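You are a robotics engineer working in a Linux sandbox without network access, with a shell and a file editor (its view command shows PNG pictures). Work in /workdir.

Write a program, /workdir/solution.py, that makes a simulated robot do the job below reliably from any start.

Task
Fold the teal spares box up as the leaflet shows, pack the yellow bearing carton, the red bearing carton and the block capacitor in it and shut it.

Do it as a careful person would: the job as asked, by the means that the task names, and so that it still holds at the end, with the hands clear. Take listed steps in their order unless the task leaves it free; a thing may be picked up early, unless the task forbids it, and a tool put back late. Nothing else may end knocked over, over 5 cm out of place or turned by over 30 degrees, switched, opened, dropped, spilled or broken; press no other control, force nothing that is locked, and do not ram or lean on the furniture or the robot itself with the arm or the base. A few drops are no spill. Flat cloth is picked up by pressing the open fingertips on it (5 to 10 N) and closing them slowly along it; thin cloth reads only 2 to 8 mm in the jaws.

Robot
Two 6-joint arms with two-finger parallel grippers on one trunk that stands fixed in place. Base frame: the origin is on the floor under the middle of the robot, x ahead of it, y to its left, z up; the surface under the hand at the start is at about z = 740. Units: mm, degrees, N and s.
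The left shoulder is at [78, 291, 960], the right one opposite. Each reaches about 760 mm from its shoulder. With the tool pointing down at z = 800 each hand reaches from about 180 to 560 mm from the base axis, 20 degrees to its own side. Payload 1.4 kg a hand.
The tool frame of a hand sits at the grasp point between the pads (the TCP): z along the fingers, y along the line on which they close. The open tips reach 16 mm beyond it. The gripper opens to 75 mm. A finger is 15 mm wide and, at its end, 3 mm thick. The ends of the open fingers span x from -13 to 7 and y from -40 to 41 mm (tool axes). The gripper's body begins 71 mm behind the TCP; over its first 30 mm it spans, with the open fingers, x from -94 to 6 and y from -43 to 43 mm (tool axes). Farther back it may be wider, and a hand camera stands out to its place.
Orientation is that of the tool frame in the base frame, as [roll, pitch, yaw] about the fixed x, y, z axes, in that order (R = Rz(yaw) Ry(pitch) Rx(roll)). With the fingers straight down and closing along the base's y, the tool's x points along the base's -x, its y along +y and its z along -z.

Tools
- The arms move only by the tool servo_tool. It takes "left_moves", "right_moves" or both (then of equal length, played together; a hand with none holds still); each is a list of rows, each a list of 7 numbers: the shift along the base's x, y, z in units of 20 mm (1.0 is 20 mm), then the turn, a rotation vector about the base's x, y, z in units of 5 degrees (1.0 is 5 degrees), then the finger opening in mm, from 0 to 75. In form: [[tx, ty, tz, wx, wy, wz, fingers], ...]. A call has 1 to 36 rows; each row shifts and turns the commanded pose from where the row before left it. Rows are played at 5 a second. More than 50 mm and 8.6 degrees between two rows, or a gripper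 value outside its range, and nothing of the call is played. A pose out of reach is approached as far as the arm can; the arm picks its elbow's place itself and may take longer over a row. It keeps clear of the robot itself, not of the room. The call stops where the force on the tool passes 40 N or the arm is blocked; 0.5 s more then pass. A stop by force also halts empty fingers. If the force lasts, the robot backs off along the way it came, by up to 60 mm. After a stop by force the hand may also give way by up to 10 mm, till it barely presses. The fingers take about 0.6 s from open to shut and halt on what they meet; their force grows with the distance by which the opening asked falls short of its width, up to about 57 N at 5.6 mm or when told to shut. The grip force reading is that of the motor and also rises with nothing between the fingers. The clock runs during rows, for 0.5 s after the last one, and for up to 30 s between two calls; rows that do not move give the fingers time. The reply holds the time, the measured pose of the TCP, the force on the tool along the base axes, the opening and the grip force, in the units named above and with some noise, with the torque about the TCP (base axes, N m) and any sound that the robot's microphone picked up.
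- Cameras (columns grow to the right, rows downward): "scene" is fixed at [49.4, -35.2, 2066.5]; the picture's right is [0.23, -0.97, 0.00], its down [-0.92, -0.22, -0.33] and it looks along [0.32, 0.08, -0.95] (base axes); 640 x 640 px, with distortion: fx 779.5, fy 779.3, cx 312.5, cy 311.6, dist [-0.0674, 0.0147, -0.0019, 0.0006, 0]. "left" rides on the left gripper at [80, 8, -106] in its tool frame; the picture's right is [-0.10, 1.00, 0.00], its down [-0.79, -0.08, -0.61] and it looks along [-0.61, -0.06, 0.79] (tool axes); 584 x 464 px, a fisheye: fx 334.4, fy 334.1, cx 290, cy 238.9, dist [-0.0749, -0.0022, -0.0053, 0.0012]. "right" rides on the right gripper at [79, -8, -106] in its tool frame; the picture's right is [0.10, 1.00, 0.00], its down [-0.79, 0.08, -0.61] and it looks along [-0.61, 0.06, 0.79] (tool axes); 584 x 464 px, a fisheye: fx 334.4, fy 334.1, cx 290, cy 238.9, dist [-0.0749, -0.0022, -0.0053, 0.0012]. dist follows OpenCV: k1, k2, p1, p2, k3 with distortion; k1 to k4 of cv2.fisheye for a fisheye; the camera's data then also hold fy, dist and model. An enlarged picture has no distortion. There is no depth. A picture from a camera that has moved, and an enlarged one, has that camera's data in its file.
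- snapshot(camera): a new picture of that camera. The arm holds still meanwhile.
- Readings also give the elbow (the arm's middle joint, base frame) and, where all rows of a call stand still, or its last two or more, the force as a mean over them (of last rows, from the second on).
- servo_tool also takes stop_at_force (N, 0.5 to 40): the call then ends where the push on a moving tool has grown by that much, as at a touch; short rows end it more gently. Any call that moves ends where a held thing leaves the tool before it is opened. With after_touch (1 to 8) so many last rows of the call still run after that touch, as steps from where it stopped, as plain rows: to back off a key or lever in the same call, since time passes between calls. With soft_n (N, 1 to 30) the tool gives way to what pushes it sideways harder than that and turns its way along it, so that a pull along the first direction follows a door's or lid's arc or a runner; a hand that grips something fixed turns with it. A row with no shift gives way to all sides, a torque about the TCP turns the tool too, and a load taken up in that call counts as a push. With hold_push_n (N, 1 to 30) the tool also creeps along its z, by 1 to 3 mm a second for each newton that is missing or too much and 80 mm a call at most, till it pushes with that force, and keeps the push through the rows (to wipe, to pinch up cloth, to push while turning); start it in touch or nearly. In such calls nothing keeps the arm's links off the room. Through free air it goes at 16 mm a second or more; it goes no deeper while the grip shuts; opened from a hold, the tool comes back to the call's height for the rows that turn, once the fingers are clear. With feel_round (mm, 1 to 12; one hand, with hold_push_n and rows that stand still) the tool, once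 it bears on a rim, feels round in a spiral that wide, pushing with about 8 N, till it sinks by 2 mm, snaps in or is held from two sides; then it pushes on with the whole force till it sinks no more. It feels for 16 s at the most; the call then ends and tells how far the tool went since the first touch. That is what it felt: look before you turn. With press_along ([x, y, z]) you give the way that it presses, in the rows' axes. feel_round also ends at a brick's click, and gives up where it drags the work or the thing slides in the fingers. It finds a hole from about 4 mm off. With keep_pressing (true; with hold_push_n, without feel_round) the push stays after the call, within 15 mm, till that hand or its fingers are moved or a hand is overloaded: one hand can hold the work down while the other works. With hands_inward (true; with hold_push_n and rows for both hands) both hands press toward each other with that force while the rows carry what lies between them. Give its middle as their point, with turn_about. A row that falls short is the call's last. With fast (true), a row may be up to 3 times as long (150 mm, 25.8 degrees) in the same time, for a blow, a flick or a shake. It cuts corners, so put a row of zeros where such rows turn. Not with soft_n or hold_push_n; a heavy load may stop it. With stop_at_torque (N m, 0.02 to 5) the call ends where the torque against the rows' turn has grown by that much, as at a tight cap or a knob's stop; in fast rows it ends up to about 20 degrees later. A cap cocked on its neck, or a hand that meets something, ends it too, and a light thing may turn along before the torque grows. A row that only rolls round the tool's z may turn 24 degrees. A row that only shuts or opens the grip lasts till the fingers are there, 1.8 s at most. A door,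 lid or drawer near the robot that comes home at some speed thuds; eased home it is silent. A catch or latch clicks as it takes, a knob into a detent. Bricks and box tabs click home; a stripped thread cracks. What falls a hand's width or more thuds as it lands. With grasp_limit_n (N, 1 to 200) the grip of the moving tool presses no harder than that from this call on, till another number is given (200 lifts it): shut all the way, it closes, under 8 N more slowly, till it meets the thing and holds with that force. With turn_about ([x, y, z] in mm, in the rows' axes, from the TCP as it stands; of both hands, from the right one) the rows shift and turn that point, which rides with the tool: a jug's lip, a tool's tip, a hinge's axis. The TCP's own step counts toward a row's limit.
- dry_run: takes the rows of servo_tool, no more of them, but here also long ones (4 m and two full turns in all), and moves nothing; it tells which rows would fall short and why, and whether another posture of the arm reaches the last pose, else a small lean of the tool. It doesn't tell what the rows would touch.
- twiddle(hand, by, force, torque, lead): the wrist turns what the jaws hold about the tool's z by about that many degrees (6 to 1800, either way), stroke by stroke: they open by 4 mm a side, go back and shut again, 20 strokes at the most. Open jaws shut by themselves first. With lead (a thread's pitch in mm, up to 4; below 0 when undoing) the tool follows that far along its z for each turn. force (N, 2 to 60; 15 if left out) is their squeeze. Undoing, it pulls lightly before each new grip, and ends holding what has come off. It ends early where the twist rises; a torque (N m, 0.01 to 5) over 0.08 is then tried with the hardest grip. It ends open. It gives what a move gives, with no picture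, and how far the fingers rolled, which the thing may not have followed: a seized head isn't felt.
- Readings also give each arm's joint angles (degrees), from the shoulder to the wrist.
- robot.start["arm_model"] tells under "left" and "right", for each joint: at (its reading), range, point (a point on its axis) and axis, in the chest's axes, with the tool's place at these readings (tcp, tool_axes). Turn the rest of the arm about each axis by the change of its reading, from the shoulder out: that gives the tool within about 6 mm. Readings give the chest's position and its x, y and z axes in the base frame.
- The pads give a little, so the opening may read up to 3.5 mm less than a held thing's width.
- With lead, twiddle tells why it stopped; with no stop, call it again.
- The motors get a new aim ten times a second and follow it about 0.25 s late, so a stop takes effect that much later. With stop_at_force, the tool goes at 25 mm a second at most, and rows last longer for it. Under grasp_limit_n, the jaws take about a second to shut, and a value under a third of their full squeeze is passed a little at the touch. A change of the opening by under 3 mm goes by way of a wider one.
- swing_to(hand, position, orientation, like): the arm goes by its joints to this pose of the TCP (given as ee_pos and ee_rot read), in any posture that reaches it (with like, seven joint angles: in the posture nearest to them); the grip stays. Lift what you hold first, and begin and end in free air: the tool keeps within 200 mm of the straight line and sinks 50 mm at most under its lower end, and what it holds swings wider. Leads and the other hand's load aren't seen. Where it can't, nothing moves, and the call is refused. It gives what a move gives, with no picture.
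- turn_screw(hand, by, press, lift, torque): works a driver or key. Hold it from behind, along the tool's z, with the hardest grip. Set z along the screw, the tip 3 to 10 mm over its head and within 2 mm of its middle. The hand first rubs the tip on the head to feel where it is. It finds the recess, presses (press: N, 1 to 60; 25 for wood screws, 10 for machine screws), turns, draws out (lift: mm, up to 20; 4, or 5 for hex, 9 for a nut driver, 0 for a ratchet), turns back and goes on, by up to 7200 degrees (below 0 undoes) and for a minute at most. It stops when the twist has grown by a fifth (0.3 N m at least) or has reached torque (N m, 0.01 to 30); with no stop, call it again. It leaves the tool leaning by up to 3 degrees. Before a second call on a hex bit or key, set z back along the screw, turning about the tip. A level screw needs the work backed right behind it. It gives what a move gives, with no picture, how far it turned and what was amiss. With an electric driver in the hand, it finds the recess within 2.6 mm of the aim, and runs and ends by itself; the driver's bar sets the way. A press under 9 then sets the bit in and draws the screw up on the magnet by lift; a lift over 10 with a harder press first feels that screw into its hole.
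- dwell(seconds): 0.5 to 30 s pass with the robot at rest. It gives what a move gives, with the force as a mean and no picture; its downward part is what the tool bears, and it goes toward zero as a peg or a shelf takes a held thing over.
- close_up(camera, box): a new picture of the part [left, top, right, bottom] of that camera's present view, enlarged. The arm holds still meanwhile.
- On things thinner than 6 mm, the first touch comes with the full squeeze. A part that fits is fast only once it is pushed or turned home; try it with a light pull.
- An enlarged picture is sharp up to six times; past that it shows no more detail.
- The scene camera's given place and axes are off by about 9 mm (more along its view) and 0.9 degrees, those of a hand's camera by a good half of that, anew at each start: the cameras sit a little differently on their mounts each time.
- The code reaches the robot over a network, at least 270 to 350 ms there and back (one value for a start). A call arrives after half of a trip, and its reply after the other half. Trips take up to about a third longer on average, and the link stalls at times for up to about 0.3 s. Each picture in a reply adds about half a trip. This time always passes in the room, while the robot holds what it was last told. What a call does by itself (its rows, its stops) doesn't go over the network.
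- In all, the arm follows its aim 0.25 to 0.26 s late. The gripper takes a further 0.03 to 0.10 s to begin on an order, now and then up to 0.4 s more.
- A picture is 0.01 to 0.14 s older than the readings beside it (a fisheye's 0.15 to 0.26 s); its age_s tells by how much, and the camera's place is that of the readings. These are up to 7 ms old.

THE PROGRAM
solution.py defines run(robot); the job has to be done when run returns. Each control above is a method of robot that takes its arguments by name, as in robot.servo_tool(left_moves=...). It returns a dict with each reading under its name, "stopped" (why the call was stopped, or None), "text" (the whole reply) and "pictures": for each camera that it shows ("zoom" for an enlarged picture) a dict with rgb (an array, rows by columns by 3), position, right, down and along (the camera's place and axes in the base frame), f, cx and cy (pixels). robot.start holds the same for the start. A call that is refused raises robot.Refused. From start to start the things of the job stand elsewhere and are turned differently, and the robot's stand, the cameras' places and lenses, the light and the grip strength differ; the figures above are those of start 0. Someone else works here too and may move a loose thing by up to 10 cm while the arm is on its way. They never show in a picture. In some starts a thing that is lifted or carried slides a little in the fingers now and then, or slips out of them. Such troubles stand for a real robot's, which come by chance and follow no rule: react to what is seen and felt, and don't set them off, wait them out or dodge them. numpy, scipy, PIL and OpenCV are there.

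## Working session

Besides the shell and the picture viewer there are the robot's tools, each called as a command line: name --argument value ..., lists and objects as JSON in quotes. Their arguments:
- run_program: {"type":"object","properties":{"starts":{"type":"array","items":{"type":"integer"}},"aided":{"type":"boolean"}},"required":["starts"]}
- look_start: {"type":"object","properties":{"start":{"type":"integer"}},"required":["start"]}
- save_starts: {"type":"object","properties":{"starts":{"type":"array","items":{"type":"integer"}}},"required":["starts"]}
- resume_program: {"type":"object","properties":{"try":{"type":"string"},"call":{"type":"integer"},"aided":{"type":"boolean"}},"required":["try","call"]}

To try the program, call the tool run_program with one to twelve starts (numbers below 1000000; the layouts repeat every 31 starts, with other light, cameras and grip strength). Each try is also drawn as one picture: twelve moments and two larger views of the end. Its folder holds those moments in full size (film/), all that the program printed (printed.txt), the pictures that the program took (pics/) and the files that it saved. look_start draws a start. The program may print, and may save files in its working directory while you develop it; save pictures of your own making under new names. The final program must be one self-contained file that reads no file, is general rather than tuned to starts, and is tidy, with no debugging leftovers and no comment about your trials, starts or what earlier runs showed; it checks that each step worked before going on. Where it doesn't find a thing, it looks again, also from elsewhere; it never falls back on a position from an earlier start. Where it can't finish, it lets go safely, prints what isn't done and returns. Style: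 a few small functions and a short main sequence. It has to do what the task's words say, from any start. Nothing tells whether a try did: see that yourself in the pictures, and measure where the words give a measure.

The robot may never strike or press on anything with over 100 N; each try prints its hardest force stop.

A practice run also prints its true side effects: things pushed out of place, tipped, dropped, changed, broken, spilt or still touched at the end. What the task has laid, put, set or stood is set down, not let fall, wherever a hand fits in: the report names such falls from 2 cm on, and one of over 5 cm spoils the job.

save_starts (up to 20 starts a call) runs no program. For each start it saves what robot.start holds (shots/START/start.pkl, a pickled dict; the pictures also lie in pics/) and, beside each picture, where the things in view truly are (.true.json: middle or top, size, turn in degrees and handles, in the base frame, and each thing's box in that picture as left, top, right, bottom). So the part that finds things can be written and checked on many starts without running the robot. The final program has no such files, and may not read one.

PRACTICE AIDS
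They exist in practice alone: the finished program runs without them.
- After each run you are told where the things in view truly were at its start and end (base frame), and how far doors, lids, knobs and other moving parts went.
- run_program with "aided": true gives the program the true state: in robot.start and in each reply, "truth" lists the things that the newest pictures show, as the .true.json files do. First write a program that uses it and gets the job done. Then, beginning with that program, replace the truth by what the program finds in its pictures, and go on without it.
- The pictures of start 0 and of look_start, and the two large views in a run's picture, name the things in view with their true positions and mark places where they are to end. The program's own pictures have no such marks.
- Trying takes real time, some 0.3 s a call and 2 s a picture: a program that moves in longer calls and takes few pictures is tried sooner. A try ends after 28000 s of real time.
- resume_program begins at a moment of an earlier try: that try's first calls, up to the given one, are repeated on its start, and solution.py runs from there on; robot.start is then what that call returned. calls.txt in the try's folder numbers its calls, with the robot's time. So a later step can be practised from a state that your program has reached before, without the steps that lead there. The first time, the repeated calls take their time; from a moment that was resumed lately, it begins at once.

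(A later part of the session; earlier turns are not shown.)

```bash
cd /workdir && cat src/a_base.py
```

```text
"""Fold the teal spares box, pack two cartons and a capacitor in it and shut it.

Lengths are in mm, angles in degrees, forces in N. A pose is a 4 x 4 matrix; that of a
hand has its origin between the ends of the fingers. The box frame lies on the table
under the middle of the floor panel, with x toward the lid.
"""
from collections import namedtuple

import cv2
import numpy as np
from scipy.ndimage import map_coordinates
from scipy.optimize import least_squares
from scipy.spatial.transform import Rotation

TABLE = 740.0
CARD = 2.7
OPEN = 75.0
UP = np.array([0.0, 0.0, 1.0])
HANDS = ("left", "right")


class Trouble(Exception):
    """A step did not work."""


# ---------------------------------------------------------------- poses

def heading(angle):
    return np.array([np.cos(np.radians(angle)), np.sin(np.radians(angle)), 0.0])


def wrap(angle):
    return (angle + 180.0) % 360.0 - 180.0


def shift(vector):
    pose = np.eye(4)
    pose[:3, 3] = vector
    return pose


def turn(vector, about=(0.0, 0.0, 0.0)):
    """The pose that turns by a rotation vector about a point."""
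    pose = np.eye(4)
    pose[:3, :3] = cv2.Rodrigues(np.radians(np.asarray(vector, float)))[0]
    pose[:3, 3] = about - pose[:3, :3] @ about
    return pose


def turn_between(first, second):
    return Rotation.from_matrix(second[:3, :3] @ first[:3, :3].T).as_rotvec(degrees=True)


def blend(first, second, share):
    pose = turn(share * turn_between(first, second)) @ first
    pose[:3, 3] = first[:3, 3] + share * (second[:3, 3] - first[:3, 3])
    return pose


def carry(pose, points):
    return np.asarray(points, float) @ pose[:3, :3].T + pose[:3, 3]


def on_table(place):
    """The pose of a frame that lies on the table at (x, y, heading)."""
    return shift([place[0], place[1], TABLE]) @ turn(UP * place[2])


def aim(point, camera, pitch=0.0, lean=0.0, toward=0.0):
    """A hand that points down at a point, with its camera on the side of a heading.

    Its top is tipped to the camera's side by pitch, then to the heading toward by lean.
    """
    upright = turn(UP * camera) @ np.diag([1.0, -1.0, -1.0, 1.0])
    return shift(point) @ turn(heading(toward + 90) * lean) @ turn(heading(camera + 90) * pitch) @ upright


# ---------------------------------------------------------------- arms

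SHOULDERS = {"left": np.array([60.0, 300.0, 960.0]), "right": np.array([60.0, -300.0, 960.0])}
JOINT_AXES = np.eye(3)[[2, 1, 1, 1, 0, 2]]
LINKS = np.array([[20, 0, 0], [0, 0, 264], [0, 0, 252.2], [0, 0, 74], [0, 0, 0], [43.8, 0, 182.5]])
JOINT_RANGE = np.array([[-110, 110], [-85, 115], [15, 155], [-73, 100], [-85, 85], [-117, 117]])
STIFFNESS = np.radians([80e3, 80e3, 80e3, 12e3, 12e3, 12e3])  # N mm per degree
FRICTION = np.array([0.3, 0.9, 1.2, 0.9, 0.6, 0.35])  # how far a moving joint trails its command
TCP = shift([0, 0, -16])
# Balls (x, y, z, radius) that cover a hand.
HAND_BALLS = np.array([[0, 0, -12, 12], [-25, 0, -58, 34], [-70, 22, -100, 30], [-70, -22, -100, 30],
                       [-18, 22, -100, 30], [-18, -22, -100, 30], [-44, 0, -140, 45], [-44, 0, -185, 50],
                       [40, 0, -125, 18], [80, 0, -122, 25]])

# A way point of a hand: its pose, its opening, and the force and torque (N mm) that it exerts.
Way = namedtuple("Way", "pose width push", defaults=[np.zeros(6)])


def chain(hand, joints):
    """The poses of the six joints and of the hand."""
    poses = [shift(SHOULDERS[hand])]
    for axis, link, angle in zip(JOINT_AXES, LINKS, joints):
        poses.append(poses[-1] @ turn(axis * angle) @ shift(link))
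    return np.array(poses)


def solve(hand, pose):
    """The joint angles for a pose of the hand, or for an array of poses."""
    axes = pose[..., :3, :3]
    wrist = pose[..., :3, 3] - axes @ LINKS[5] - SHOULDERS[hand]
    swing = np.arctan2(wrist[..., 1], wrist[..., 0])
    outward = np.stack([np.cos(swing), np.sin(swing), 0 * swing], -1)
    fingers = axes[..., 2]
    pitch = np.arctan2(-(fingers * outward).sum(-1), -fingers[..., 2])
    tilt = -np.arcsin((fingers * np.cross(UP, outward)).sum(-1))
    unrolled = UP * np.sin(pitch)[..., None] - outward * np.cos(pitch)[..., None]
    roll = np.arctan2(-(unrolled * axes[..., 1]).sum(-1), (unrolled * axes[..., 0]).sum(-1))
    upper, fore, link = LINKS[1:4, 2]
    out = np.hypot(wrist[..., 0], wrist[..., 1]) - LINKS[0, 0] + link * np.sin(pitch)
    high = wrist[..., 2] + link * np.cos(pitch)
    elbow = np.arccos(np.clip((out ** 2 + high ** 2 - upper ** 2 - fore ** 2) / (2 * upper * fore), -1, 1))
    lift = np.arctan2(out, high) - np.arctan2(fore * np.sin(elbow), upper + fore * np.cos(elbow))
    return np.degrees(np.stack([swing, lift, elbow, np.pi + pitch - lift - elbow, tilt, roll], -1))


def joint_margins(hand, poses):
    """By how many degrees the tightest joint stays within its range at each pose."""
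    joints = solve(hand, np.asarray(poses))
    return np.minimum(joints - JOINT_RANGE[:, 0], JOINT_RANGE[:, 1] - joints).min(-1)


def balls(hand, joints):
    poses = chain(hand, joints)
    arm = np.linspace(poses[2, :3, 3], poses[3, :3, 3], 6)
    return np.vstack([np.c_[arm, np.full(6, 42.0)], np.c_[carry(poses[6], HAND_BALLS[:, :3]), HAND_BALLS[:, 3]]])


def clearance(first, second):
    return (np.linalg.norm(first[:, None, :3] - second[:, :3], axis=2) - first[:, 3:] - second[:, 3]).min()


class Arm:
    """One soft arm: what it reads, what it was told and how both differ from the truth."""

    def __init__(self, name, start):
        self.name = name
        self.offsets = np.zeros(6)
        self.sag = np.zeros(6)
        self.slack = np.zeros(6)
        self.read(start)
        self.lens = np.linalg.inv(self.read_pose) @ camera_pose(start["pictures"][name])
        self.mount = np.eye(4)
        self.restart()

    def read(self, reply):
        angles = Rotation.from_euler("xyz", reply[self.name + "_ee_rot"], degrees=True)
        tcp = shift(reply[self.name + "_ee_pos"]) @ turn(angles.as_rotvec(degrees=True))
        self.read_pose = tcp @ np.linalg.inv(TCP)
        self.joints = solve(self.name, self.read_pose)
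        self.width = reply[self.name + "_width"]
        self.grip = reply[self.name + "_finger_force"]

    def restart(self):
        """After a stop the robot commands the pose that it measured."""
        self.command = self.read_pose @ TCP
        self.wanted = self.joints
        self.way = Way(self.pose, min(self.width, OPEN))
        self.adrift = True

    @property
    def pose(self):
        return chain(self.name, self.joints + self.offsets)[6]

    def learn(self):
        """At rest in free air, what is left between aim and reading is put right from now on."""
        if self.adrift:
            self.command = chain(self.name, self.joints + self.sag + FRICTION * self.slack)[6] @ TCP
        else:
            self.sag += 0.6 * (self.wanted - self.joints)
        self.adrift = False

    def rows(self, way):
        """The rows that take the hand to a way point and make it push with its force."""
        joints = solve(self.name, way.pose)
        poses = chain(self.name, joints)
        axes = np.einsum("kij,kj->ki", poses[:6, :3, :3], JOINT_AXES)
        torques = np.c_[np.cross(axes, poses[6, :3, 3] - poses[:6, :3, 3]), axes] @ way.push
        wanted = joints - self.offsets
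        self.slack = np.clip(self.slack + (wanted - self.wanted) / 0.3, -1, 1)
        command = chain(self.name, wanted + self.sag + FRICTION * self.slack + torques / STIFFNESS)[6] @ TCP
        step = np.r_[(command - self.command)[:3, 3] / 20, turn_between(self.command, command) / 5]
        count = int(max(np.linalg.norm(step[:3]) / 2.45, np.linalg.norm(step[3:]) / 1.7)) + 1
        self.command, self.wanted, self.way = command, wanted, way
        return [[*map(float, step / count), float(way.width)]] * count


def between(first, second, step):
    """Way points from first to second, at most step apart and with a gentle change of force."""
    count = int(max(np.linalg.norm((second.pose - first.pose)[:3, 3]) / step,
                    np.linalg.norm(turn_between(first.pose, second.pose)) / 7,
                    np.linalg.norm((second.push - first.push)[:3]) / 5) - 1e-6) + 1
    return [Way(blend(first.pose, second.pose, share), second.width, first.push + share * (second.push - first.push))
            for share in np.arange(1, count + 1) / count]


def fine(start, ways, step):
    return [way for pair in zip([start] + ways, ways) for way in between(*pair, step)]


# ---------------------------------------------------------------- cameras

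def camera_pose(picture):
    pose = shift(picture["position"])
    axes = np.stack([picture["right"], picture["down"], picture["along"]], 1)
    pose[:3, :3] = Rotation.from_matrix(axes).as_matrix()
    return pose


def project(picture, eye, points):
    """The pixels of points, for a camera at the pose eye."""
    x, y, z = np.moveaxis((points - eye[:3, 3]) @ eye[:3, :3], -1, 0)
    if picture.get("model") == "fisheye":
        radius = np.hypot(x, y) + 1e-9
        angle = np.minimum(np.arctan2(radius, z), 1.3)
        gain = angle * np.polyval([*picture["dist"][::-1], 1], angle ** 2) / radius
    else:
        k1, k2 = picture.get("dist", (0, 0))[:2]
        gain = np.polyval([k2, k1, 1], (x ** 2 + y ** 2) / z ** 2) / z
    return np.stack([picture["cx"] + picture["f"] * gain * x,
                     picture["cy"] + picture.get("fy", picture["f"]) * gain * y], -1)


def sample(image, pixels):
    return map_coordinates(image, [pixels[..., 1], pixels[..., 0]], order=1, cval=0.0)


def tealness(rgb):
    """Well above 0 on the card, below 0 on the table and on cut edges, near 0 on the grey robot."""
    rgb = rgb.astype("f4")
    return (rgb[..., 1] + rgb[..., 2] - 2 * rgb[..., 0]) / (rgb.sum(-1) + 30)


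FINGER_ENDS = np.array([[5.3, -38.9, -0.3], [5.3, 38.9, -0.3]])


def find_finger_end(picture, near):
    """The pixel of the tip of a grey finger that is seen against the card, or None."""
    size, scale = 180, picture["f"] / 668
    to_picture = np.array([[scale, 0, near[0] - scale * size / 2], [0, scale, near[1] - scale * size / 2]])
    patch = cv2.warpAffine(cv2.GaussianBlur(picture["rgb"].astype("f4"), (0, 0), 0.7), to_picture, (size, size),
                           flags=cv2.INTER_CUBIC | cv2.WARP_INVERSE_MAP, borderMode=cv2.BORDER_REPLICATE)
    grey = (np.ptp(patch, axis=-1) < 0.2 * (patch.max(-1) + 15)).astype("u1")
    labels = cv2.connectedComponents(cv2.morphologyEx(grey, cv2.MORPH_OPEN, np.ones((3, 3), "u1")))[1]
    if not labels[-1].any():
        return None
    finger = labels == np.bincount(labels[-1][labels[-1] > 0]).argmax()
    row = np.argmax(finger.any(1))
    column = int(np.nonzero(finger[row])[0].mean())
    if not (14 <= row <= size - 25 and 14 < column < size - 14) or finger[row + 12].sum() > 30:
        return None
    behind = np.median(patch[row - 12:row - 7, column - 6:column + 7], (0, 1))
    own = np.median(patch[row + 8:row + 14][finger[row + 8:row + 14]], 0)
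    hue = behind - behind.mean()
    share = (patch[row - 8:row + 12, column - 12:column + 13] - own) @ hue / (hue @ (behind - own))
    tip = cv2.resize(share, None, fx=4, fy=4, interpolation=cv2.INTER_CUBIC) < 0.5
    top = np.argmax(tip.sum(1) >= 24)
    if tip[top].sum() < 24:
        return None
    return to_picture @ [column - 12.375 + np.nonzero(tip[top:top + 24])[1].mean() / 4, row - 8.5 + top / 4, 1]


def fit_mount(picture, lens):
    """How a hand's camera is off its given place, from where it sees the open fingers; or None."""
    ends = [find_finger_end(picture, pixel) for pixel in project(picture, lens, FINGER_ENDS)]
    if ends[0] is None or ends[1] is None:
        return None

    def mount(error):
        return shift(error[:3]) @ turn(error[3:], lens[:3, 3])

    def misfit(error):
        pixels = project(picture, mount(error) @ lens, FINGER_ENDS) - ends
        return np.r_[pixels.ravel() * 1000 / picture["f"], error[:3] / 5, error[3:] / 0.4]

    return mount(least_squares(misfit, np.zeros(6)).x)
```

```bash
cd /workdir && cat src/b_box.py
```

```text
# ---------------------------------------------------------------- the box

# A panel hangs on its parent by a crease through the point hinge and lies toward the heading out.
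Panel = namedtuple("Panel", "parent hinge out outline")


def both_halves(half):
    return half + [(x, -y) for x, y in half[::-1]]


def blank_panels():
    panels = {
        "floor": Panel(None, (0, 0), 0, both_halves([(71.5, 76.5), (-71.5, 76.5)])),
        "front wall": Panel("floor", (-71.5, 0), 180, both_halves([(-71.5, 77.8), (-119.6, 77.8)])),
        "wall top": Panel("front wall", (-119.6, 0), 180, both_halves([(-119.6, 73.6), (-126.5, 73.6)])),
        "inner wall": Panel("wall top", (-126.5, 0), 180, both_halves(
            [(-126.5, 73.5), (-173, 70.7), (-173, 61), (-175.7, 59), (-175.7, 25), (-173, 23)])),
        "back wall": Panel("floor", (71.5, 0), 0, both_halves([(119.7, 77.8), (71.5, 77.8)])),
        "lid": Panel("back wall", (119.7, 0), 0, both_halves([(252.7, 72), (119.7, 72)])),
        "flap": Panel("lid", (252.7, 0), 0, both_halves([(293, 55.5), (252.7, 66.5)]))}
    for side, sign in (("left", 1), ("right", -1)):
        for name, parent, hinge, out, outline in (
                ("side", "floor", (0, 76.5), 90, [(68.2, 76.5), (68.2, 124.5), (-68.2, 124.5), (-68.2, 76.5)]),
                ("front ear", side + " side", (-68.2, 100), 180,
                 [(-68.2, 122.7), (-108, 122.7), (-127.8, 112.3), (-127.8, 79.4), (-68.2, 79.4)]),
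                ("back ear", side + " side", (68.2, 100), 0,
                 [(68.2, 79.4), (123.3, 79.4), (123.3, 112.3), (104.5, 122.7), (68.2, 122.7)]),
                ("wing", "lid", (200, 72), 90,
                 [(245, 72), (231, 111.7), (170, 111.7), (146, 98), (133, 87), (127.5, 79), (126, 72)])):
            panels[f"{side} {name}"] = Panel(parent, (hinge[0], sign * hinge[1]), sign * out,
                                             [(x, sign * y) for x, y in outline[::sign]])
    return panels


PANELS = blank_panels()
NAMES = list(PANELS)
MAP_CORNER = np.array([-200, -150])


def panel_map():
    """The number of the panel at each half millimetre of the flat blank."""
    numbers = np.full((600, 1040), -1, np.int32)
    for number, panel in enumerate(PANELS.values()):
        cv2.fillPoly(numbers, [np.rint((np.array(panel.outline) - MAP_CORNER) * 2).astype("i4")], number)
    return numbers


PANEL_MAP = panel_map()


def panel_at(points):
    cells = np.rint(np.clip((points[..., :2] - MAP_CORNER) * 2, 0, [1039, 599])).astype(int)
    return PANEL_MAP[cells[..., 1], cells[..., 0]]


def rim_points():
    """Points along the panels' edges: their panels, places and outward normals, and if the edge is a cut one."""
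    rim = []
    for number, panel in enumerate(PANELS.values()):
        corners = np.c_[panel.outline, np.full(len(panel.outline), CARD / 2)]
        for first, second in zip(corners, np.roll(corners, -1, 0)):
            length = np.linalg.norm(second - first)
            along = (second - first) / length
            rim += [(number, first + along * far, np.cross(along, UP)) for far in np.arange(4, length - 3, 5)]
    numbers, points, normals = map(np.array, zip(*rim))
    return numbers, points, normals, panel_at(points + 0.8 * normals) < 0


RIM_PANELS, RIM_POINTS, RIM_NORMALS, RIM_CUT = rim_points()


def panel_poses(shape):
    """The poses that take each panel from the flat blank to its place. A shape is x, y, heading and the creases' angles."""
    poses = {None: on_table(shape[:3])}
    for (name, panel), angle in zip(PANELS.items(), [0, *shape[3:]]):
        poses[name] = poses[panel.parent] @ turn(heading(panel.out - 90) * angle, (*panel.hinge, CARD / 2))
    return np.array([poses[name] for name in NAMES])


def first_hit(poses, origin, points):
    """Where the lines from origin through points first meet the card, as a share of the way to the points."""
    nearest = np.full(points.shape[:-1], np.inf)
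    for number, back in enumerate(np.linalg.inv(poses)):
        start = carry(back, origin)
        rays = carry(back, points) - start
        share = (CARD * (start[2] > CARD / 2) - start[2]) / (rays[..., 2] + 1e-9)
        meets = (share > 0) & (panel_at(start + share[..., None] * rays) == number)
        nearest = np.where(meets, np.minimum(nearest, share), nearest)
    return nearest


def rim_in_space(poses, origin):
    """The rim points on those faces of the card that look toward origin, and their outward normals."""
    poses = poses[RIM_PANELS]
    points = np.einsum("kij,kj->ki", poses[:, :3, :3], RIM_POINTS) + poses[:, :3, 3]
    faces = poses[:, :3, 2]
    points += faces * np.sign(((origin - points) * faces).sum(1))[:, None] * CARD / 2
    return points, np.einsum("kij,kj->ki", poses[:, :3, :3], RIM_NORMALS), faces


class View:
    """A picture, made ready for finding the card's edges in it."""

    def __init__(self, picture):
        self.picture = picture
        rgb = picture["rgb"].astype("f4")
        self.teal = tealness(rgb)
        self.level = rgb[..., 1] + rgb[..., 2] - 2 * rgb[..., 0]
        self.lit = (cv2.erode(cv2.dilate(rgb.max(-1), np.ones((5, 5))), np.ones((17, 17))) > 6).astype("f4")

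    def rim(self, shape, eye):
        """The rim points that should show as an edge: their numbers, pixels and outward directions."""
        poses, origin = panel_poses(shape), eye[:3, 3]
        points, normals, faces = rim_in_space(poses, origin)
        pixels = project(self.picture, eye, points)
        along = project(self.picture, eye, points + np.cross(normals, faces)) - pixels
        across = along[:, ::-1] * [1, -1] / (np.linalg.norm(along, axis=1)[:, None] + 1e-9)
        across *= np.sign(((project(self.picture, eye, points + normals) - pixels) * across).sum(1))[:, None]
        sight = (origin - points) / np.linalg.norm(origin - points, axis=1)[:, None]
        beyond = normals - sight * (normals * sight).sum(1)[:, None]
        beyond /= np.linalg.norm(beyond, axis=1)[:, None]
        free = np.isinf(first_hit(poses, origin, points + 2.5 * beyond))
        striped = RIM_CUT & ((normals * sight).sum(1) > 0.55) & (points[:, 2] > TABLE + 10)
        shown = (free | striped) & (first_hit(poses, origin, points) > 0.98) & (sample(self.lit, pixels) > 0.9)
        return np.nonzero(shown)[0], pixels[shown], across[shown]

    def edges(self, pixels, across, reach):
        """How far out from each pixel the teal ends, and whether such an end was found."""
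        steps = np.arange(-reach - 6, reach + 6.1, 0.5)
        lines = pixels[:, None] + steps[:, None] * across[:, None]
        aside = across[:, None, ::-1] * [2, -2]
        teal, level = (sum(sample(image, lines + k * aside) for k in (-1, 0, 1)) / 3 for image in (self.teal, self.level))
        ends = (teal[:, 6:-18] > 0.18) & (np.minimum(teal[:, 17:-7], teal[:, 22:-2]) < -0.04)
        drop = np.where(ends, level[:, 8:-16] - level[:, 16:-8], 0) / (1 + np.abs(steps[12:-12]) / reach)
        best = drop.argmax(1) + 12
        near = np.take_along_axis(level, best[:, None] + np.arange(-6, 7), 1)
        inside, outside = near[:, :2].mean(1)[:, None], near[:, -2:].mean(1)[:, None]
        filled = np.clip((near - outside) / (inside - outside + 1e-6), 0, 1).sum(1)
        return steps[best] + (filled - 6.5) / 2, drop.max(1, initial=0) > 8

    def agreement(self, shape, eye, panels=None):
        """How many rim points show an edge where they should, and how many plainly do not."""
        numbers, pixels, across = self.rim(shape, eye)
        if panels is not None:
            chosen = np.isin(RIM_PANELS[numbers], panels)
            pixels, across = pixels[chosen], across[chosen]
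        found = self.edges(pixels, across, 2.5)[1]
        wrong = (sample(self.teal, pixels - 4 * across) < -0.1) | (sample(self.teal, pixels + 3 * across) > 0.25)
        return found.sum(), (wrong & ~found).sum()


CELL = 4.0
GROUND = np.stack(np.meshgrid(np.arange(80, 900, CELL), np.arange(-560, 560, CELL), [TABLE], indexing="ij"), -1)[:, :, 0]


def search_box(views, shape, turns):
    """The place (x, y, heading) at which the box best covers the teal in some (view, eye) pairs."""
    votes = 0
    for view, eye in views:
        pixels = project(view.picture, eye, GROUND)
        teal = sample(view.teal, pixels) * sample(view.lit, pixels)
        votes = votes + 1.0 * (teal > 0.2) - 1.0 * (teal < -0.1)
    span = np.arange(-320, 321, CELL)
    patch = np.stack(np.meshgrid(span, span, [0], indexing="ij"), -1)[:, :, 0] + [shape[0], shape[1], TABLE]
    cover = np.isfinite(first_hit(panel_poses(shape), views[0][1][:3, 3], patch)).astype("f4")
    stamp = 2 * cover - cv2.dilate(cover, np.ones((11, 11)))
    middle = len(span) // 2
    votes = np.pad(np.clip(votes, -1, 1).astype("f4"), middle)
    best = []
    for angle in turns:
        turned = cv2.warpAffine(stamp, cv2.getRotationMatrix2D((middle, middle), float(angle), 1), stamp.shape)
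        score, cell = cv2.minMaxLoc(cv2.matchTemplate(votes, turned, cv2.TM_CCORR))[1::2]
        best.append((score / cover.sum(), *GROUND[cell[1], cell[0], :2], shape[2] + angle))
    return max(best)[0], np.array(max(best)[1:])


class Tracker:
    """A Kalman filter for the arms' joint offsets and the box's shape, fed by the hand cameras."""

    def __init__(self, arms):
        self.arms = arms
        self.state = np.zeros(15 + len(NAMES) - 1)
        self.cover = np.diag(np.r_[[2.5] * 12, 30, 30, 5, [0.2] * (len(NAMES) - 1)] ** 2)
        self.shape = self.state[12:]
        for number, arm in enumerate(arms.values()):
            arm.offsets = self.state[6 * number:6 * number + 6]

    @property
    def frame(self):
        return on_table(self.shape)

    def angle(self, name):
        return self.shape[2 + NAMES.index(name)]

    def forget(self, index, value, spread):
        self.state[index] = value
        self.cover[index, :] = self.cover[:, index] = 0
        self.cover[index, index] = np.square(spread)

    def expect_place(self, place):
        self.forget([12, 13, 14], place, [30, 30, 10])

    def expect_angle(self, name, angle, spread=8.0):
        self.forget(14 + NAMES.index(name), angle, spread)

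    def eye(self, arm, view, state=None):
        """Where the camera truly was when it took a picture."""
        first = 6 * HANDS.index(arm.name)
        offsets = (self.state if state is None else state)[first:first + 6]
        joints = solve(arm.name, camera_pose(view.picture) @ np.linalg.inv(arm.lens))
        return chain(arm.name, joints + offsets)[6] @ arm.mount @ arm.lens

    def fit(self, arm, view, state, reaches):
        """The state and covariance that best explain the edges in a picture."""
        first = 6 * HANDS.index(arm.name)
        drift = np.r_[np.zeros(12), 1.0, 1.0, 0.4, np.where(np.abs(self.shape[3:]) > 3, 1.5, 0.1)]
        drift[first:first + 6] = 0.15
        prior = np.linalg.inv(self.cover + np.diag(drift ** 2))
        state = state.copy()

        def pixels_at(state, numbers):
            eye = self.eye(arm, view, state)
            return project(view.picture, eye, rim_in_space(panel_poses(state[12:]), eye[:3, 3])[0][numbers])

        for reach in reaches:
            numbers, pixels, across = view.rim(state[12:], self.eye(arm, view, state))
            miss, found = view.edges(pixels, across, reach)
            slopes = np.zeros((len(numbers), len(state)))
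            for index in np.nonzero(drift)[0]:
                nudged = state + 0.01 * (np.arange(len(state)) == index)
                slopes[:, index] = np.clip(((pixels_at(nudged, numbers) - pixels) * across).sum(1) / 0.01, -30, 30)
            noise, step = max(reach / 4, 1.0), np.zeros(len(state))
            for _ in range(6):
                weights = found * np.where(RIM_CUT[numbers], 1, 0.1) / (noise ** 2 + (miss - slopes @ step) ** 2)
                information = prior + slopes.T @ (weights[:, None] * slopes)
                step = np.linalg.solve(information, prior @ (self.state - state) + slopes.T @ (weights * miss))
            state += step
        return state, np.linalg.inv(information)

    def update(self, arm, view, reaches=(20, 10, 5, 3, 3), guess=None):
        """Take in a picture; False if the box does not show in it as expected."""
        state = self.state.copy()
        if guess is not None:
            state[12:15] = guess
        state, cover = self.fit(arm, view, state, reaches)
        right, wrong = view.agreement(state[12:], self.eye(arm, view, state))
        self.last = (right, wrong, state - self.state)  #dbg
        if right < 30 or wrong > 0.45 * right:
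            return False
        self.state[:], self.cover = state, cover
        return True

    def scan(self, arm, view, name, angles):
        """Try angles for one crease against a picture and go on from the best."""
        eye, shape = self.eye(arm, view), self.shape.copy()
        scores = []
        for angle in angles:
            shape[2 + NAMES.index(name)] = angle
            right, wrong = view.agreement(shape, eye, [NAMES.index(name)])
            scores.append(right - 0.5 * wrong)
        self.scores = scores  #dbg
        self.expect_angle(name, angles[np.argmax(np.convolve(scores, [0.3, 1, 0.3], "same"))], 4.0)
        return max(scores)
```

```bash
cd /workdir && cat src/c_cell.py src/d_fold.py
```

```text
# ---------------------------------------------------------------- moving and looking

CRUISE = TABLE + 85
HOMES = {"left": Way(aim((330, 290, CRUISE + 60), 180), OPEN), "right": Way(aim((330, -290, CRUISE + 60), 180), OPEN)}


def route(hand, start, end, height):
    """Way points from one free pose to another, above a height where they lie apart."""
    if np.linalg.norm((end.pose - start.pose)[:2, 3]) < 12 and np.linalg.norm(turn_between(start.pose, end.pose)) < 12:
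        return between(start, end, 25)
    first, last = (shift(UP * max(height - way.pose[2, 3], 0)) @ way.pose for way in (start, end))
    joints = solve(hand, np.array([first, last]))
    count = int(max(np.linalg.norm((last - first)[:3, 3]) / 40, np.linalg.norm(np.ptp(joints, axis=0)[3:]) / 8)) + 1
    ways = [Way(first, start.width)]
    for share in np.arange(1, count + 1) / count:
        pose = chain(hand, joints[0] + share * (joints[1] - joints[0]))[6]
        pose[:3, 3] = blend(first, last, share)[:3, 3]
        ways.append(Way(pose, end.width))
    return between(start, ways[0], 25) + ways[1:] + between(ways[-1], end, 20)


def side_by_side(routes):
    """The way points of the hands as pairs; a hand that is done waits."""
    length = max(map(len, routes.values()))
    return [{hand: ways[min(step, len(ways) - 1)] for hand, ways in routes.items()} for step in range(length)]


class Cell:
    """The robot and what it knows of the box."""

    def __init__(self, robot):
        self.robot = robot
        self.arms = {hand: Arm(hand, robot.start) for hand in HANDS}
        self.box = Tracker(self.arms)
        self.cruise = CRUISE

    def play(self, routes, grip=200):
        """Play the hands' way points together."""
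        rows = {hand: [] for hand in routes}
        for ways in side_by_side(routes):
            parts = {hand: self.arms[hand].rows(way) for hand, way in ways.items()}
            for hand, part in parts.items():
                rows[hand] += part + [[0] * 6 + part[0][6:]] * (max(map(len, parts.values())) - len(part))
        for first in range(0, max(map(len, rows.values())), 36):
            moves = {hand + "_moves": part[first:first + 36] for hand, part in rows.items()}
            reply = self.robot.servo_tool(**moves, grasp_limit_n=grip)
            for arm in self.arms.values():
                arm.read(reply)
            self.robot.played(self, routes, first + 36 >= max(map(len, rows.values())))  #dbg
            if reply["stopped"]:
                for arm in self.arms.values():
                    arm.restart()
                raise Trouble("the move was stopped: " + reply["stopped"])

    def move(self, hand, ways, step=6.0, wait=0, grip=200):
        """Move one hand through way points, by so many mm a row, and wait some rows."""
        self.play({hand: fine(self.arms[hand].way, ways, step) + ways[-1:] * wait}, grip)

    def room(self, stages):
        """The routes for stages of goals, and how near the arms come to each other on them."""
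        now = {hand: arm.way for hand, arm in self.arms.items()}
        plans, least = [], np.inf
        for goals in stages:
            plans.append({hand: route(hand, now[hand], goal, self.cruise) for hand, goal in goals.items()})
            for ways in side_by_side(plans[-1])[2::2] + [goals]:
                now.update(ways)
                least = min(least, clearance(*(balls(hand, solve(hand, now[hand].pose)) for hand in HANDS)))
        return least, plans

    def travel(self, **goals):
        """Take free hands to poses in free air, together or in turn, as keeps the arms apart."""
        turns = [{hand: goal} for hand, goal in goals.items()]
        choices = [[goals], turns, turns[::-1]]
        if len(goals) == 2:
            choices += [[{hand: HOMES[hand]}] + order for hand, order in zip(goals, (turns[::-1], turns))]
        options = []
        for stages in choices:
            options.append(self.room(stages))
            if options[-1][0] > 5:
                break
        for routes in max(options, key=lambda option: option[0])[1]:
            self.play({hand: ways + ways[-1:] for hand, ways in routes.items()})
        for hand in goals:
            self.arms[hand].learn()

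    def way(self, pose, width, force=(0, 0, 0), finger=0.0):
        """A way point from a pose and force in the box frame, both meant for a point so far along the jaws."""
        frame = self.box.frame
        pose, force = frame @ pose, frame[:3, :3] @ force
        return Way(pose @ shift([0, -finger, 0]), width, np.r_[force, np.cross(pose[:3, 1] * finger, force)])

    def picture(self, camera):
        return View(self.robot.snapshot(camera=camera)["pictures"][camera])

    def look(self, hand, scans=()):
        """Bring the box's shape up to date from a hand's camera; scans are creases with the angles to try."""
        arm, view = self.arms[hand], self.picture(hand)
        for name, angles in scans:
            self.box.scan(arm, view, name, angles)
        self.robot.looking(self, hand, view)  #dbg
        if not self.box.update(arm, view):
            self.robot.looked(self, hand, view, "lost")  #dbg
            place = search_box([(view, self.box.eye(arm, view))], self.box.shape, np.arange(-60, 61, 3))[1]
            self.box.expect_place(place)
            if not self.box.update(arm, view, (30, 20, 10, 5, 3, 3)):
                self.robot.looked(self, hand, view, "lost again")  #dbg
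                raise Trouble("the box does not show as expected")
        self.robot.looked(self, hand, view, "")  #dbg
        return view


def find_box(cell):
    """Find the flat blank, and learn each camera's place on its hand from the fingers seen against it."""
    views = [(View(picture), camera_pose(picture)) for picture in cell.robot.start["pictures"].values()]
    cell.box.expect_place(search_box(views, cell.box.shape, np.arange(-180, 180, 4))[1])
    for hand, other in (HANDS, HANDS[::-1]):
        arm = cell.arms[hand]
        for spot in ((0, 0), (-30, 0), (30, 0), (0, 25), (0, -25)):
            point = carry(cell.box.frame, (*spot, 55))
            reach = point - SHOULDERS[hand]
            pose = aim(point, np.degrees(np.arctan2(-reach[1], -reach[0])), np.interp(np.hypot(*reach[:2]), [420, 600], [0, 28]))
            cell.travel(**{hand: Way(pose, OPEN), other: HOMES[other]})
            zoom = cell.robot.close_up(camera=hand, box=[130, 95, 460, 390])["pictures"]["zoom"]
            mount = fit_mount(zoom, np.linalg.inv(arm.read_pose) @ camera_pose(zoom))
            if mount is not None:
                break
        else:
            raise Trouble("the fingers were not seen against the blank")
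        arm.mount = mount
        cell.robot.say("mount", hand, mount[:3, 3], spot)  #dbg
        view = cell.picture(hand)
        place = search_box([(view, cell.box.eye(arm, view))], cell.box.shape, np.arange(-12, 13, 3))[1]
        if not cell.box.update(arm, view, (30, 20, 10, 5, 3, 3), place):
            cell.look(hand)
        cell.robot.looked(cell, hand, view, "first")  #dbg


# ---------------------------------------------------------------- sliding the blank

PRESS_SPOTS = [(0, 0), (-45, 0), (-150, 0), (-150, 45), (-150, -45), (95, 0), (170, 0), (225, 0),
               (0, 100), (0, -100), (-95, 100), (-95, -100), (92, 100), (92, -100)]
TABLE_NEAR = 280


def slide_path(start, goal):
    """Places from start to goal. Wide turns are made near the robot and to the right, away from the leaflet."""
    def middle(angle):
        return [np.interp(angle, [-130, -90, -10], values) for values in ([380, goal[0], 335], [40, goal[1], -110])]

    angle = goal[2] + wrap(start[2] - goal[2] - 45) + 45
    corners = [np.r_[start[:2], angle]]
    if angle > -45:
        corners += [np.r_[middle(part), part] for part in (max(angle - 20, -45), min(angle - 20, -10)) if part >= -45]
    corners.append(np.array(goal, float))
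    path = corners[:1]
    for first, second in zip(corners, corners[1:]):
        count = int(np.linalg.norm((second - first) * [1, 1, 2.6]) / 10) + 1
        path += list(np.linspace(first, second, count + 1)[1:])
    return np.array(path) - [0, 0, angle - start[2]]


def pressing(hand, points):
    """Poses of a hand that presses on these points, leaning toward its shoulder where they are far."""
    reach = points - SHOULDERS[hand]
    leans = np.interp(np.hypot(reach[:, 0], reach[:, 1]), [400, 520], [0, 14])
    return np.array([aim(point, 180, 0, lean, np.degrees(np.arctan2(-y, -x)))
                     for point, lean, (x, y, _) in zip(points, leans, reach)])


def plan_stroke(box, path):
    """The pair of spots on flat panels by which two hands can take the blank farthest along a path."""
    frames = np.array([on_table(place) for place in path])
    poses = panel_poses(box.shape)
    spots = [spot for spot in np.c_[PRESS_SPOTS, np.full(len(PRESS_SPOTS), CARD)]
             if carry(poses[panel_at(spot)], spot)[2] < TABLE + 7]
    tracks = [frames[:, :3, :3] @ spot + frames[:, :3, 3] for spot in spots]
    usable = {hand: [(joint_margins(hand, pressing(hand, track)) > 8) & (track[:, 0] > TABLE_NEAR) for track in tracks]
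              for hand in HANDS}
    best = (0, 0, None, None)
    for left, right in np.ndindex(len(spots), len(spots)):
        span = np.linalg.norm(spots[left] - spots[right])
        good = usable["left"][left] & usable["right"][right] & (tracks[left][:, 1] - tracks[right][:, 1] > 150)
        if span > 185:
            best = max(best, (np.argmin(np.r_[good, False]), span, left, right), key=lambda choice: choice[:2])
    if best[0] < 2:
        raise Trouble("the blank cannot be reached with both hands")
    return best[0], dict(zip(HANDS, (spots[best[2]], spots[best[3]])))


def slide(cell, goal, force=10.0):
    """Bring the blank to a place by pressing on it with both hands."""
    for _ in range(8):
        start = cell.box.shape[:3].copy()
        if np.linalg.norm(start[:2] - goal[:2]) < 9 and abs(wrap(start[2] - goal[2])) < 3:
            return
        count, spots = plan_stroke(cell.box, slide_path(start, goal))
        cell.travel(**{hand: Way(shift(UP * 40) @ pressing(hand, carry(cell.box.frame, [spot]))[0], 0)
                       for hand, spot in spots.items()})
        for hand in HANDS:
            cell.look(hand)
        if np.linalg.norm(cell.box.shape[:2] - start[:2]) > 25:
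            continue
        path = slide_path(cell.box.shape[:3], goal)[:count + 1]
        routes = {}
        for hand, spot in spots.items():
            track = np.array([carry(on_table(place), spot) for place in path])
            poses, ahead = pressing(hand, track), np.gradient(track, axis=0)
            pushes = force * (0.55 * ahead / np.linalg.norm(ahead, axis=1)[:, None] - UP)
            down = np.r_[-force * UP, 0, 0, 0]
            routes[hand] = [
                fine(cell.arms[hand].way, [Way(shift(UP * 12) @ poses[0], 0)], 15),
                fine(Way(shift(UP * 12) @ poses[0], 0), [Way(poses[0], 0), Way(poses[0], 0, down / 3), Way(poses[0], 0, down)], 4),
                [Way(pose, 0, np.r_[push, 0, 0, 0]) for pose, push in zip(poses, pushes)]]
            routes[hand][2] += routes[hand][2][-1:] + [Way(poses[-1], 0, down)]
        for stage in zip(*routes.values()):
            cell.play(dict(zip(routes, stage)))
        cell.play({hand: let_go(arm, 40) for hand, arm in cell.arms.items()})
        cell.box.expect_place(path[-1])
        cell.look("left")
    raise Trouble("the blank could not be slid to its place")


def let_go(arm, rise, width=None):
    """Way points that ease a hand's push off where it stands and lift it."""
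    width = arm.way.width if width is None else width
    pose = arm.way.pose.copy()
    pose[:2, 3] = arm.pose[:2, 3]
    eased = Way(pose, width)
    return between(arm.way, eased, 10) + fine(eased, [Way(shift(UP * height) @ pose, width) for height in (6, rise)], 18)


# ---------------------------------------------------------------- folding

HOLD_FORCE = 24.0


def crease_moment(angle):
    """N mm for each mm of a crease's length, while it is bent for the first time."""
    return np.interp(angle, [0, 10, 28, 60, 90, 180], [0, 1.1, 2.05, 1.65, 1.3, 1.15])


class Section:
    """A hand that works across one crease, in the upright plane through a point of it."""

    def __init__(self, cell, name, hand, camera, pitch):
        self.cell, self.hand, self.arm = cell, hand, cell.arms[hand]
        self.camera, self.pitch, self.out = camera, pitch, PANELS[name].out
        self.hinge = np.array([*PANELS[name].hinge, 0.0])
        self.outer = np.sign(aim((0, 0, 0), camera)[:3, 1] @ heading(self.out))

    def finger(self, side, spot, lean, width, force=(0, 0), opening=None):
        """The way point with the outer (1) or inner (-1) finger's end at a spot (outward, up), leaning outward."""
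        plane = np.stack([heading(self.out), UP], 1)
        pose = aim(self.hinge + plane @ spot, self.camera, self.pitch, lean, self.out)
        return self.cell.way(pose, width if opening is None else opening, plane @ force, side * self.outer * width / 2)

    def spot(self, side):
        """Where the outer (1) or inner (-1) finger's end is now."""
        end = carry(np.linalg.inv(self.cell.box.frame) @ self.arm.pose, (0, side * self.outer * self.arm.width / 2, 0))
        return np.array([(end - self.hinge) @ heading(self.out), end[2]])

    def move(self, ways, **how):
        self.cell.move(self.hand, ways, **how)


def along_and_normal(angle):
    return heading(angle)[:2], heading(angle + 90)[:2]


def nip(work, length):
    """Press the blank down with one finger and lift a panel's edge with the other, till it stays a little raised."""
    inner, width = (-22, CARD), min(length + 27, OPEN)
    level = np.degrees(CARD / width) + 0.4
    hover = [work.finger(-1, (-22, CARD + height), level, width) for height in (14, 6)]
    work.move(hover, step=9)
    rest = work.finger(-1, inner, level, width)
    work.move([rest] + [rest._replace(push=np.r_[-force * UP, 0, 0, 0]) for force in (1.5, 3, 6, 10)], step=3)
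    shut = work.finger(-1, inner, level, length + 22, opening=0)._replace(push=np.r_[-10 * UP, 0, 0, 0])
    work.move([shut], wait=4, grip=5)
    width = length + 20
    work.move([work.finger(-1, inner, lean, width, (0, -25), 0) for lean in (level, 0, -4, -8, -12, -15, -18)], grip=15)
    work.move([work.finger(-1, inner, -18, width, (0, -force), OPEN) for force in (15, 5, 1)]
              + [work.finger(-1, (-22, 28), -10, width, opening=OPEN)], step=13)


def get_under(work, edge, lean, width, preload):
    """Set the outer finger on the table beside an edge and push it against that."""
    work.move([work.finger(1, (edge + 6, height), lean, width) for height in (22, 10)], step=14)
    work.move([work.finger(1, (edge + 6, 1), lean, width)]
              + [work.finger(1, (edge + gap, 1), lean, width, force) for gap, force in
                 ((6, (0, -1)), (6, (0, -2.5)), (2, (-1, -2)), (0, (-3, -2)), (0, (-0.7 * preload, -2)), (0, (-preload, -1)))],
              step=3)


def overfold(work, length, span, goal, lean=18, width=28):
    """Sweep a panel over, far past upright, so that it stands when it has sprung back."""
    def sweeping(angle, force, preload=0.0):
        along, normal = along_and_normal(angle)
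        if angle < 90 - lean:
            spot = length * along - np.interp(angle, [0, 25, 90 - lean], [2, 4, 11]) * heading(90 - lean)[:2]
        else:
            spot = (length - 11) * along
        return work.finger(1, spot + CARD / 2 * ([0, 1] - normal), lean, width, force * normal - preload * along)

    def needed(angle):
        return crease_moment(angle) * span / (length - 11 * (angle >= 90 - lean))

    get_under(work, length, lean, width, 8)
    angles = np.linspace(4, goal, 26)
    work.move([sweeping(angle, needed(angle), np.interp(angle, [0, 30, 70, 90], [8, 6.5, 2, 0])) for angle in angles], step=8)
    force = needed(goal)
    for _ in range(5):
        far, high = work.spot(1)
        work.cell.robot.say("swept", work.spot(1), np.degrees(np.arctan2(high - CARD, far)) % 360, force)  #dbg
        if np.degrees(np.arctan2(high - CARD, far)) % 360 > goal - 3 or far > 0:
            break
        force += 4
        work.move([sweeping(goal, force)], wait=1)
    work.move([sweeping(angle, needed(goal) * max(angle - 85, 0) / (goal - 85)) for angle in np.linspace(goal, 75, 8)]
              + [work.finger(1, (22, length + 14), lean, width)], step=12)


def raise_panel(cell, name, hand, camera, pitch, goal):
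    """Stand a side, a wing or the flap up."""
    work = Section(cell, name, hand, camera, pitch)
    outline = np.array(PANELS[name].outline) - PANELS[name].hinge
    length, span = (outline @ heading(work.out)[:2]).max(), np.ptp(outline @ heading(work.out + 90)[:2])
    yield work.finger(-1, (-22, 62), 2, min(length + 27, OPEN))
    nip(work, length)
    overfold(work, length, span, goal)
    cell.box.expect_angle(name, 85)


def turn_ear(cell, name, hand, flip, goal=158):
    """Clamp an ear from above and turn it in, far past square."""
    panel = PANELS[name]
    sense = -np.sign(panel.hinge[0] * panel.hinge[1])
    corner = np.array([panel.hinge[0], 76.5 * np.sign(panel.hinge[1]), 0])

    def clamping(angle, width, rise=0.0):
        toward = panel.out + sense * angle
        return cell.way(aim(corner + 42 * heading(toward) + (29 + rise) * UP, toward + flip), width)

    def astride(rise):
        flat = corner + 42 * heading(panel.out) + (0, 35 * np.sign(panel.hinge[1]), CARD / 2)
        way = clamping(max(cell.box.angle(name), 5), 44, rise)
        way.pose[:2, 3] = carry(panel_poses(cell.box.shape)[NAMES.index(name)], flat)[:2]
        return way

    yield astride(45)
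    start = max(cell.box.angle(name), 5)
    cell.move(hand, [astride(22), astride(0)], step=9, wait=1)
    cell.move(hand, [clamping(start, 0)], wait=3, grip=30)
    cell.move(hand, [clamping(angle, 0, 1.5) for angle in np.linspace(start, goal, 24)], wait=3, grip=30)
    cell.robot.say("ear max")  #dbg
    cell.move(hand, [clamping(angle, 0) for angle in np.linspace(goal, 92, 11)], grip=30)
    cell.move(hand, [clamping(92, 24), clamping(92, 24), clamping(92, 24, 45)], step=14)
    cell.box.expect_angle(name, 85)


def raise_front(cell, hand, camera, pitch, lean=18, width=28):
    """Lift the strip of front wall, wall top and inner wall by its edge till the front wall is upright."""
    work = Section(cell, "front wall", hand, camera, pitch)
    length = 101.5

    def sweeping(angle, force, preload=0.0):
        along, normal = along_and_normal(angle)
        spot = (length - np.interp(angle, [0, 40], [0, 2])) * along - np.interp(angle, [0, 25, 70], [2, 6, 18]) * heading(90 - lean)[:2]
        return work.finger(1, spot + CARD / 2 * ([0, 1] - normal), lean, width, force * normal - preload * along)

    yield work.finger(1, (length + 6, 62), lean, width)
    get_under(work, length, lean, width, 6)
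    work.move([sweeping(angle, crease_moment(0.75 * angle) * 1.5, np.interp(angle, [0, 20, 45], [6, 5, 0]))
               for angle in np.r_[1:10:2, 12:104:5]], step=10)
    cell.robot.say("front up", work.spot(1))  #dbg
    work.move([sweeping(angle, max(angle - 55, 0) / 25) for angle in np.linspace(100, 48, 8)]
              + [work.finger(1, (82, 100), lean, width)], step=14)
    cell.box.expect_angle("front wall", 48)


def roll_front(cell, hand, camera, pitch, lean=10, width=52):
    """Push the strip up and over the ears with the inner finger, then squeeze the two walls together."""
    work = Section(cell, "front wall", hand, camera, pitch)

    def rolling(angle, force):
        along, normal = along_and_normal(90 + angle)
        middle = np.array([-3.4, 49.5]) + 3.4 * heading(angle)[:2] * [1, -1] * 0
        return work.finger(-1, middle + 33 * along - 4.8 * normal - (0, 0), lean, width, force * normal)

    yield work.finger(-1, (85, 105), lean, width)
    work.move([work.finger(-1, (82, 62), lean, width)], step=12)
    work.move([work.finger(-1, spot, lean, width, (-force, 0)) for spot, force in
               (((62, 64), 0), ((40, 74), 1), ((18, 81), 2), ((4, 82), 2.5))], step=9)
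    cell.robot.say("upright", work.spot(-1))  #dbg
    for part in np.split(np.linspace(10, 140, 15), 3):
        work.move([rolling(angle, np.interp(angle, [0, 50, 140], [2.5, 7, 5])) for angle in part], step=8)
        cell.robot.say("roll", part[-1], work.spot(-1))  #dbg
    cell.robot.film()  #dbg
    work.move([work.finger(0, (-3.4 - 0.1 * opening, 18), opening / 5, opening) for opening in (40, 32, 24, 16)], wait=1)
    cell.robot.say("squeeze", work.spot(-1))  #dbg
    work.move([work.finger(0, (-3.4, 18), 0, 0)], wait=4, grip=30)
    cell.robot.say("squeezed", work.spot(-1))  #dbg
    work.move([work.finger(0, (-3.4, height), 0, 30) for height in (18, 18, 18, 75)], step=14)
    for name in ("front wall", "wall top", "inner wall"):
        cell.box.expect_angle(name, 90, 3)


def holding(cell, hold, height=0.0, force=0.0):
    spot, *posture = hold
    return cell.way(aim((*spot, CARD + height), *posture), 0, (0, 0, -force))


def with_hold(cell, hand, step, hold):
    """Do a step with one hand while the other holds the blank down."""
    other = HANDS[hand == "left"]
    cell.travel(**{hand: next(step), other: holding(cell, hold, 62)})
    cell.look(other)
    cell.move(other, [holding(cell, hold, 9)], step=16)
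    cell.move(other, [holding(cell, hold, 0, force) for force in (0, 2, 6, HOLD_FORCE)], step=3.5)
    cell.look(hand)
    next(step, None)
    cell.play({other: let_go(cell.arms[other], 62)})
```

```bash
cd /workdir && cat spy.py solution.py build.py; ls runs runs/019_start51 runs/019_start51/pics | head -100
```

```text
"""dev harness: logs, checkpoints"""
import sys,os,re,pickle,time,copy; sys.path.insert(0,'/workdir')
import numpy as np
from core import *
import core
np.set_printoptions(precision=1,suppress=True,linewidth=220)
def start_no(): return int(re.search(r'start(\d+)',os.getcwd()).group(1))
def short(n): return ''.join(w[0] for w in n.split()) if ' ' in n else n
def f(a,p=1): return '['+' '.join(f'{x:.{p}f}' for x in a)+']'
class Spy:
    def __init__(s,robot,n=0):
        s.r=robot; s.start=robot.start; s.n=n; s.out=open('out.txt','w'); s.last=robot.start; s.looks=[]; s.moves=[]; s.truth={}; s.t=0; s.cell=None
    def __getattr__(s,k):
        fn=getattr(s.r,k)
        def call(**kw):
            r=fn(**kw); s.n+=1; s.last=r; s.t=r.get('time',s.t)
            for t in r.get('truth',[]): s.truth[t['name']+str(t.get('size',[''])[0] if 'carton' in t['name'] else '')]=t
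            return r
        return call
    def ang(s):
        o=''
        for t in s.last.get('truth',[]):
            if t['name']=='teal spares box': o=f"box({t['centre'][0]:.0f},{t['centre'][1]:.0f},{t['centre'][2]-741:.0f},{wrap(t['yaw']+90):.0f},t{t['tilt']}) "+o
            if 'now' in t and abs(t['now'])>1.5: o+=f"{short(t['name'][16:])}={t['now']:.0f} "
        return o
    def say(s,*a): print(f'{s.n} {s.t:.0f}s',*[f(x) if isinstance(x,np.ndarray) else f'{x:.1f}' if isinstance(x,float) else x for x in a],file=s.out,flush=True)
    def played(s,cell,routes,done):
        o=''; B=np.linalg.inv(cell.box.frame)
        for h in routes:
            a=cell.arms[h]; p=(B@a.pose)[:3,3]; o+=f" {h[0]}{f(p,0)}"+(f" e{f(p-(B@a.way.pose)[:3,3],0)}" if done else '')+f" w{a.width:.0f}"+(f" F{f(B[:3,:3]@a.way.push[:3],0)}" if a.way.push.any() else '')
            if done: s.moves.append((s.n,h,a.joints,a.wanted,a.slack.copy(),a.sag.copy(),a.way.push,a.adrift,s.last[h+'_ft_force']))
        snd=[l for l in s.last['text'].splitlines() if re.search('sound|click|thud|short|heard',l,re.I)]
        s.say('  .'+o,s.ang(),(s.last['stopped'] or '')[:150],' '.join(snd)[:200])
    def looking(s,cell,hand,view):
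        a=cell.arms[hand]; s.looks.append(dict(n=s.n,hand=hand,state=cell.box.state.copy(),cover=cell.box.cover.copy(),mount=a.mount,lens=a.lens,truth=copy.deepcopy(s.truth)))
    def looked(s,cell,hand,view,tag):
        b=cell.box; s.say('look',hand[0],tag,b.last[0],b.last[1],f(b.shape[:3]),'off',f(cell.arms[hand].offsets),' '.join(f'{short(n)}={b.angle(n):.0f}' for n in NAMES[1:] if abs(b.angle(n))>2))
    def film(s,r=190,p=(0,0,20)):
        sc=s.scene; q=carry(s.cell.box.frame,p); c=project(sc,camera_pose(sc),q); k=r*sc['f']/np.linalg.norm(q-sc['position'])
        s.close_up(camera='scene',box=[int(x) for x in np.clip([c[0]-k,c[1]-k,c[0]+k,c[1]+k],0,639)]); s.say('film')
    def check(s,name):
        c=s.cell; r=c.robot; c.robot=None; pickle.dump((s.n,c,s.scene),open(f'ck_{name}.pkl','wb')); c.robot=r; s.say('=====',name); s.dump()
    def dump(s): pickle.dump((s.looks,s.moves),open('log.pkl','wb'))
def begin(robot,ck=None):
    s=Spy(robot)
    if ck:
        s.n,cell,s.scene=pickle.load(open(ck,'rb')); cell.robot=s; b=cell.box; b.shape=b.state[12:]
        for i,a in enumerate(cell.arms.values()): a.offsets=b.state[6*i:6*i+6]
    else: cell=Cell(s); s.scene={k:v for k,v in robot.start['pictures']['scene'].items() if k!='rgb'}
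    s.cell=cell
    return s,cell
def steps(s,seq,after=None):
    import traceback
    names=[n for n,_ in seq]
    try:
        for n,fn in seq[names.index(after)+1 if after else 0:]: fn(); s.check(n)
    except Exception: s.say('EXC',traceback.format_exc()[-700:])
    s.dump()
import sys; sys.path.insert(0,'/workdir')
from spy import *
def run(robot):
    s,c=begin(robot); V=start_no()//31
    def op(hand,step,hold,scan=()):
        def go():
            with_hold(c,hand,step(),hold); c.look(hand,scan)
        return go
    R=np.arange(0,125,3.)
    def panel(n,h,k,p,g,hold): return (n.replace(' ','_'),op(h,lambda:raise_panel(c,n,h,PANELS[n].out+k,p,g),hold,[(n,R)]))
    def ear(n,h,fl,hold): return (n.replace(' ','_'),op(h,lambda:turn_ear(c,n,h,fl),hold))
    g=150
    steps(s,[('find',lambda:find_box(c)),('N',lambda:slide(c,np.array([410,90,-90.]))),
      panel('right side','right',90,15,g,((-30,20),-120,0,32,150)) if V%2 else panel('right side','left',-90,0,g,((0,20),-150,0,24,30)),
      ('F',lambda:slide(c,np.array([365,90,-90.]))),
      panel('left side','left',-90,-15,g,((30,-20),-150,0,32,-30)),
      ear('left back ear','right',0,((-150,0),-60,0,0,0)),
      ])
    s.film()
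#!/usr/bin/env python3
"""build.py dev -> core.py (with #dbg lines); build.py final -> solution.py without them"""
import glob,sys,re
t=''.join(open(f).read() for f in sorted(glob.glob('/workdir/src/?_*.py')))
if sys.argv[1:]==['final']:
    open('/workdir/solution.py','w').write(''.join(l for l in t.splitlines(True) if '#dbg' not in l))
open('/workdir/core.py','w').write(t)
runs:
003_start0
004_start8
005_start0
005_start6
006_start13
007_start8
008_start13
009_start13
010_start13
011_start106
011_start13
011_start44
011_start75
012_start13
012_start44
013_start13
013_start44
013_start75
014_start106
014_start13
014_start44
014_start75
015_start13
016_start13
016_start44
017_start13
017_start44
018_start13
018_start44
018_start75
019_start20
019_start51

runs/019_start51:
calls.txt
ck_F.pkl
ck_N.pkl
ck_find.pkl
ck_right_side.pkl
film
film.png
log.pkl
out.txt
pics
printed.txt
solution.py

runs/019_start51/pics:
000_left.json
000_left.png
000_right.json
000_right.png
000_scene.json
000_scene.png
002_zoom.json
002_zoom.png
003_left.json
003_left.png
006_zoom.json
006_zoom.png
007_right.json
007_right.png
010_left.json
010_left.png
011_right.json
011_right.png
018_left.json
018_left.png
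021_left.json
021_left.png
022_right.json
022_right.png
028_left.json
028_left.png
031_left.json
031_left.png
034_right.json
034_right.png
055_right.json
055_right.png
058_left.json
058_left.png
059_right.json
059_right.png
065_left.json
065_left.png
068_left.json
068_left.png
069_right.json
069_right.png
075_left.json
075_left.png
077_left.json
077_left.png
078_right.json
078_right.png
085_left.json
085_left.png
087_right.json
```

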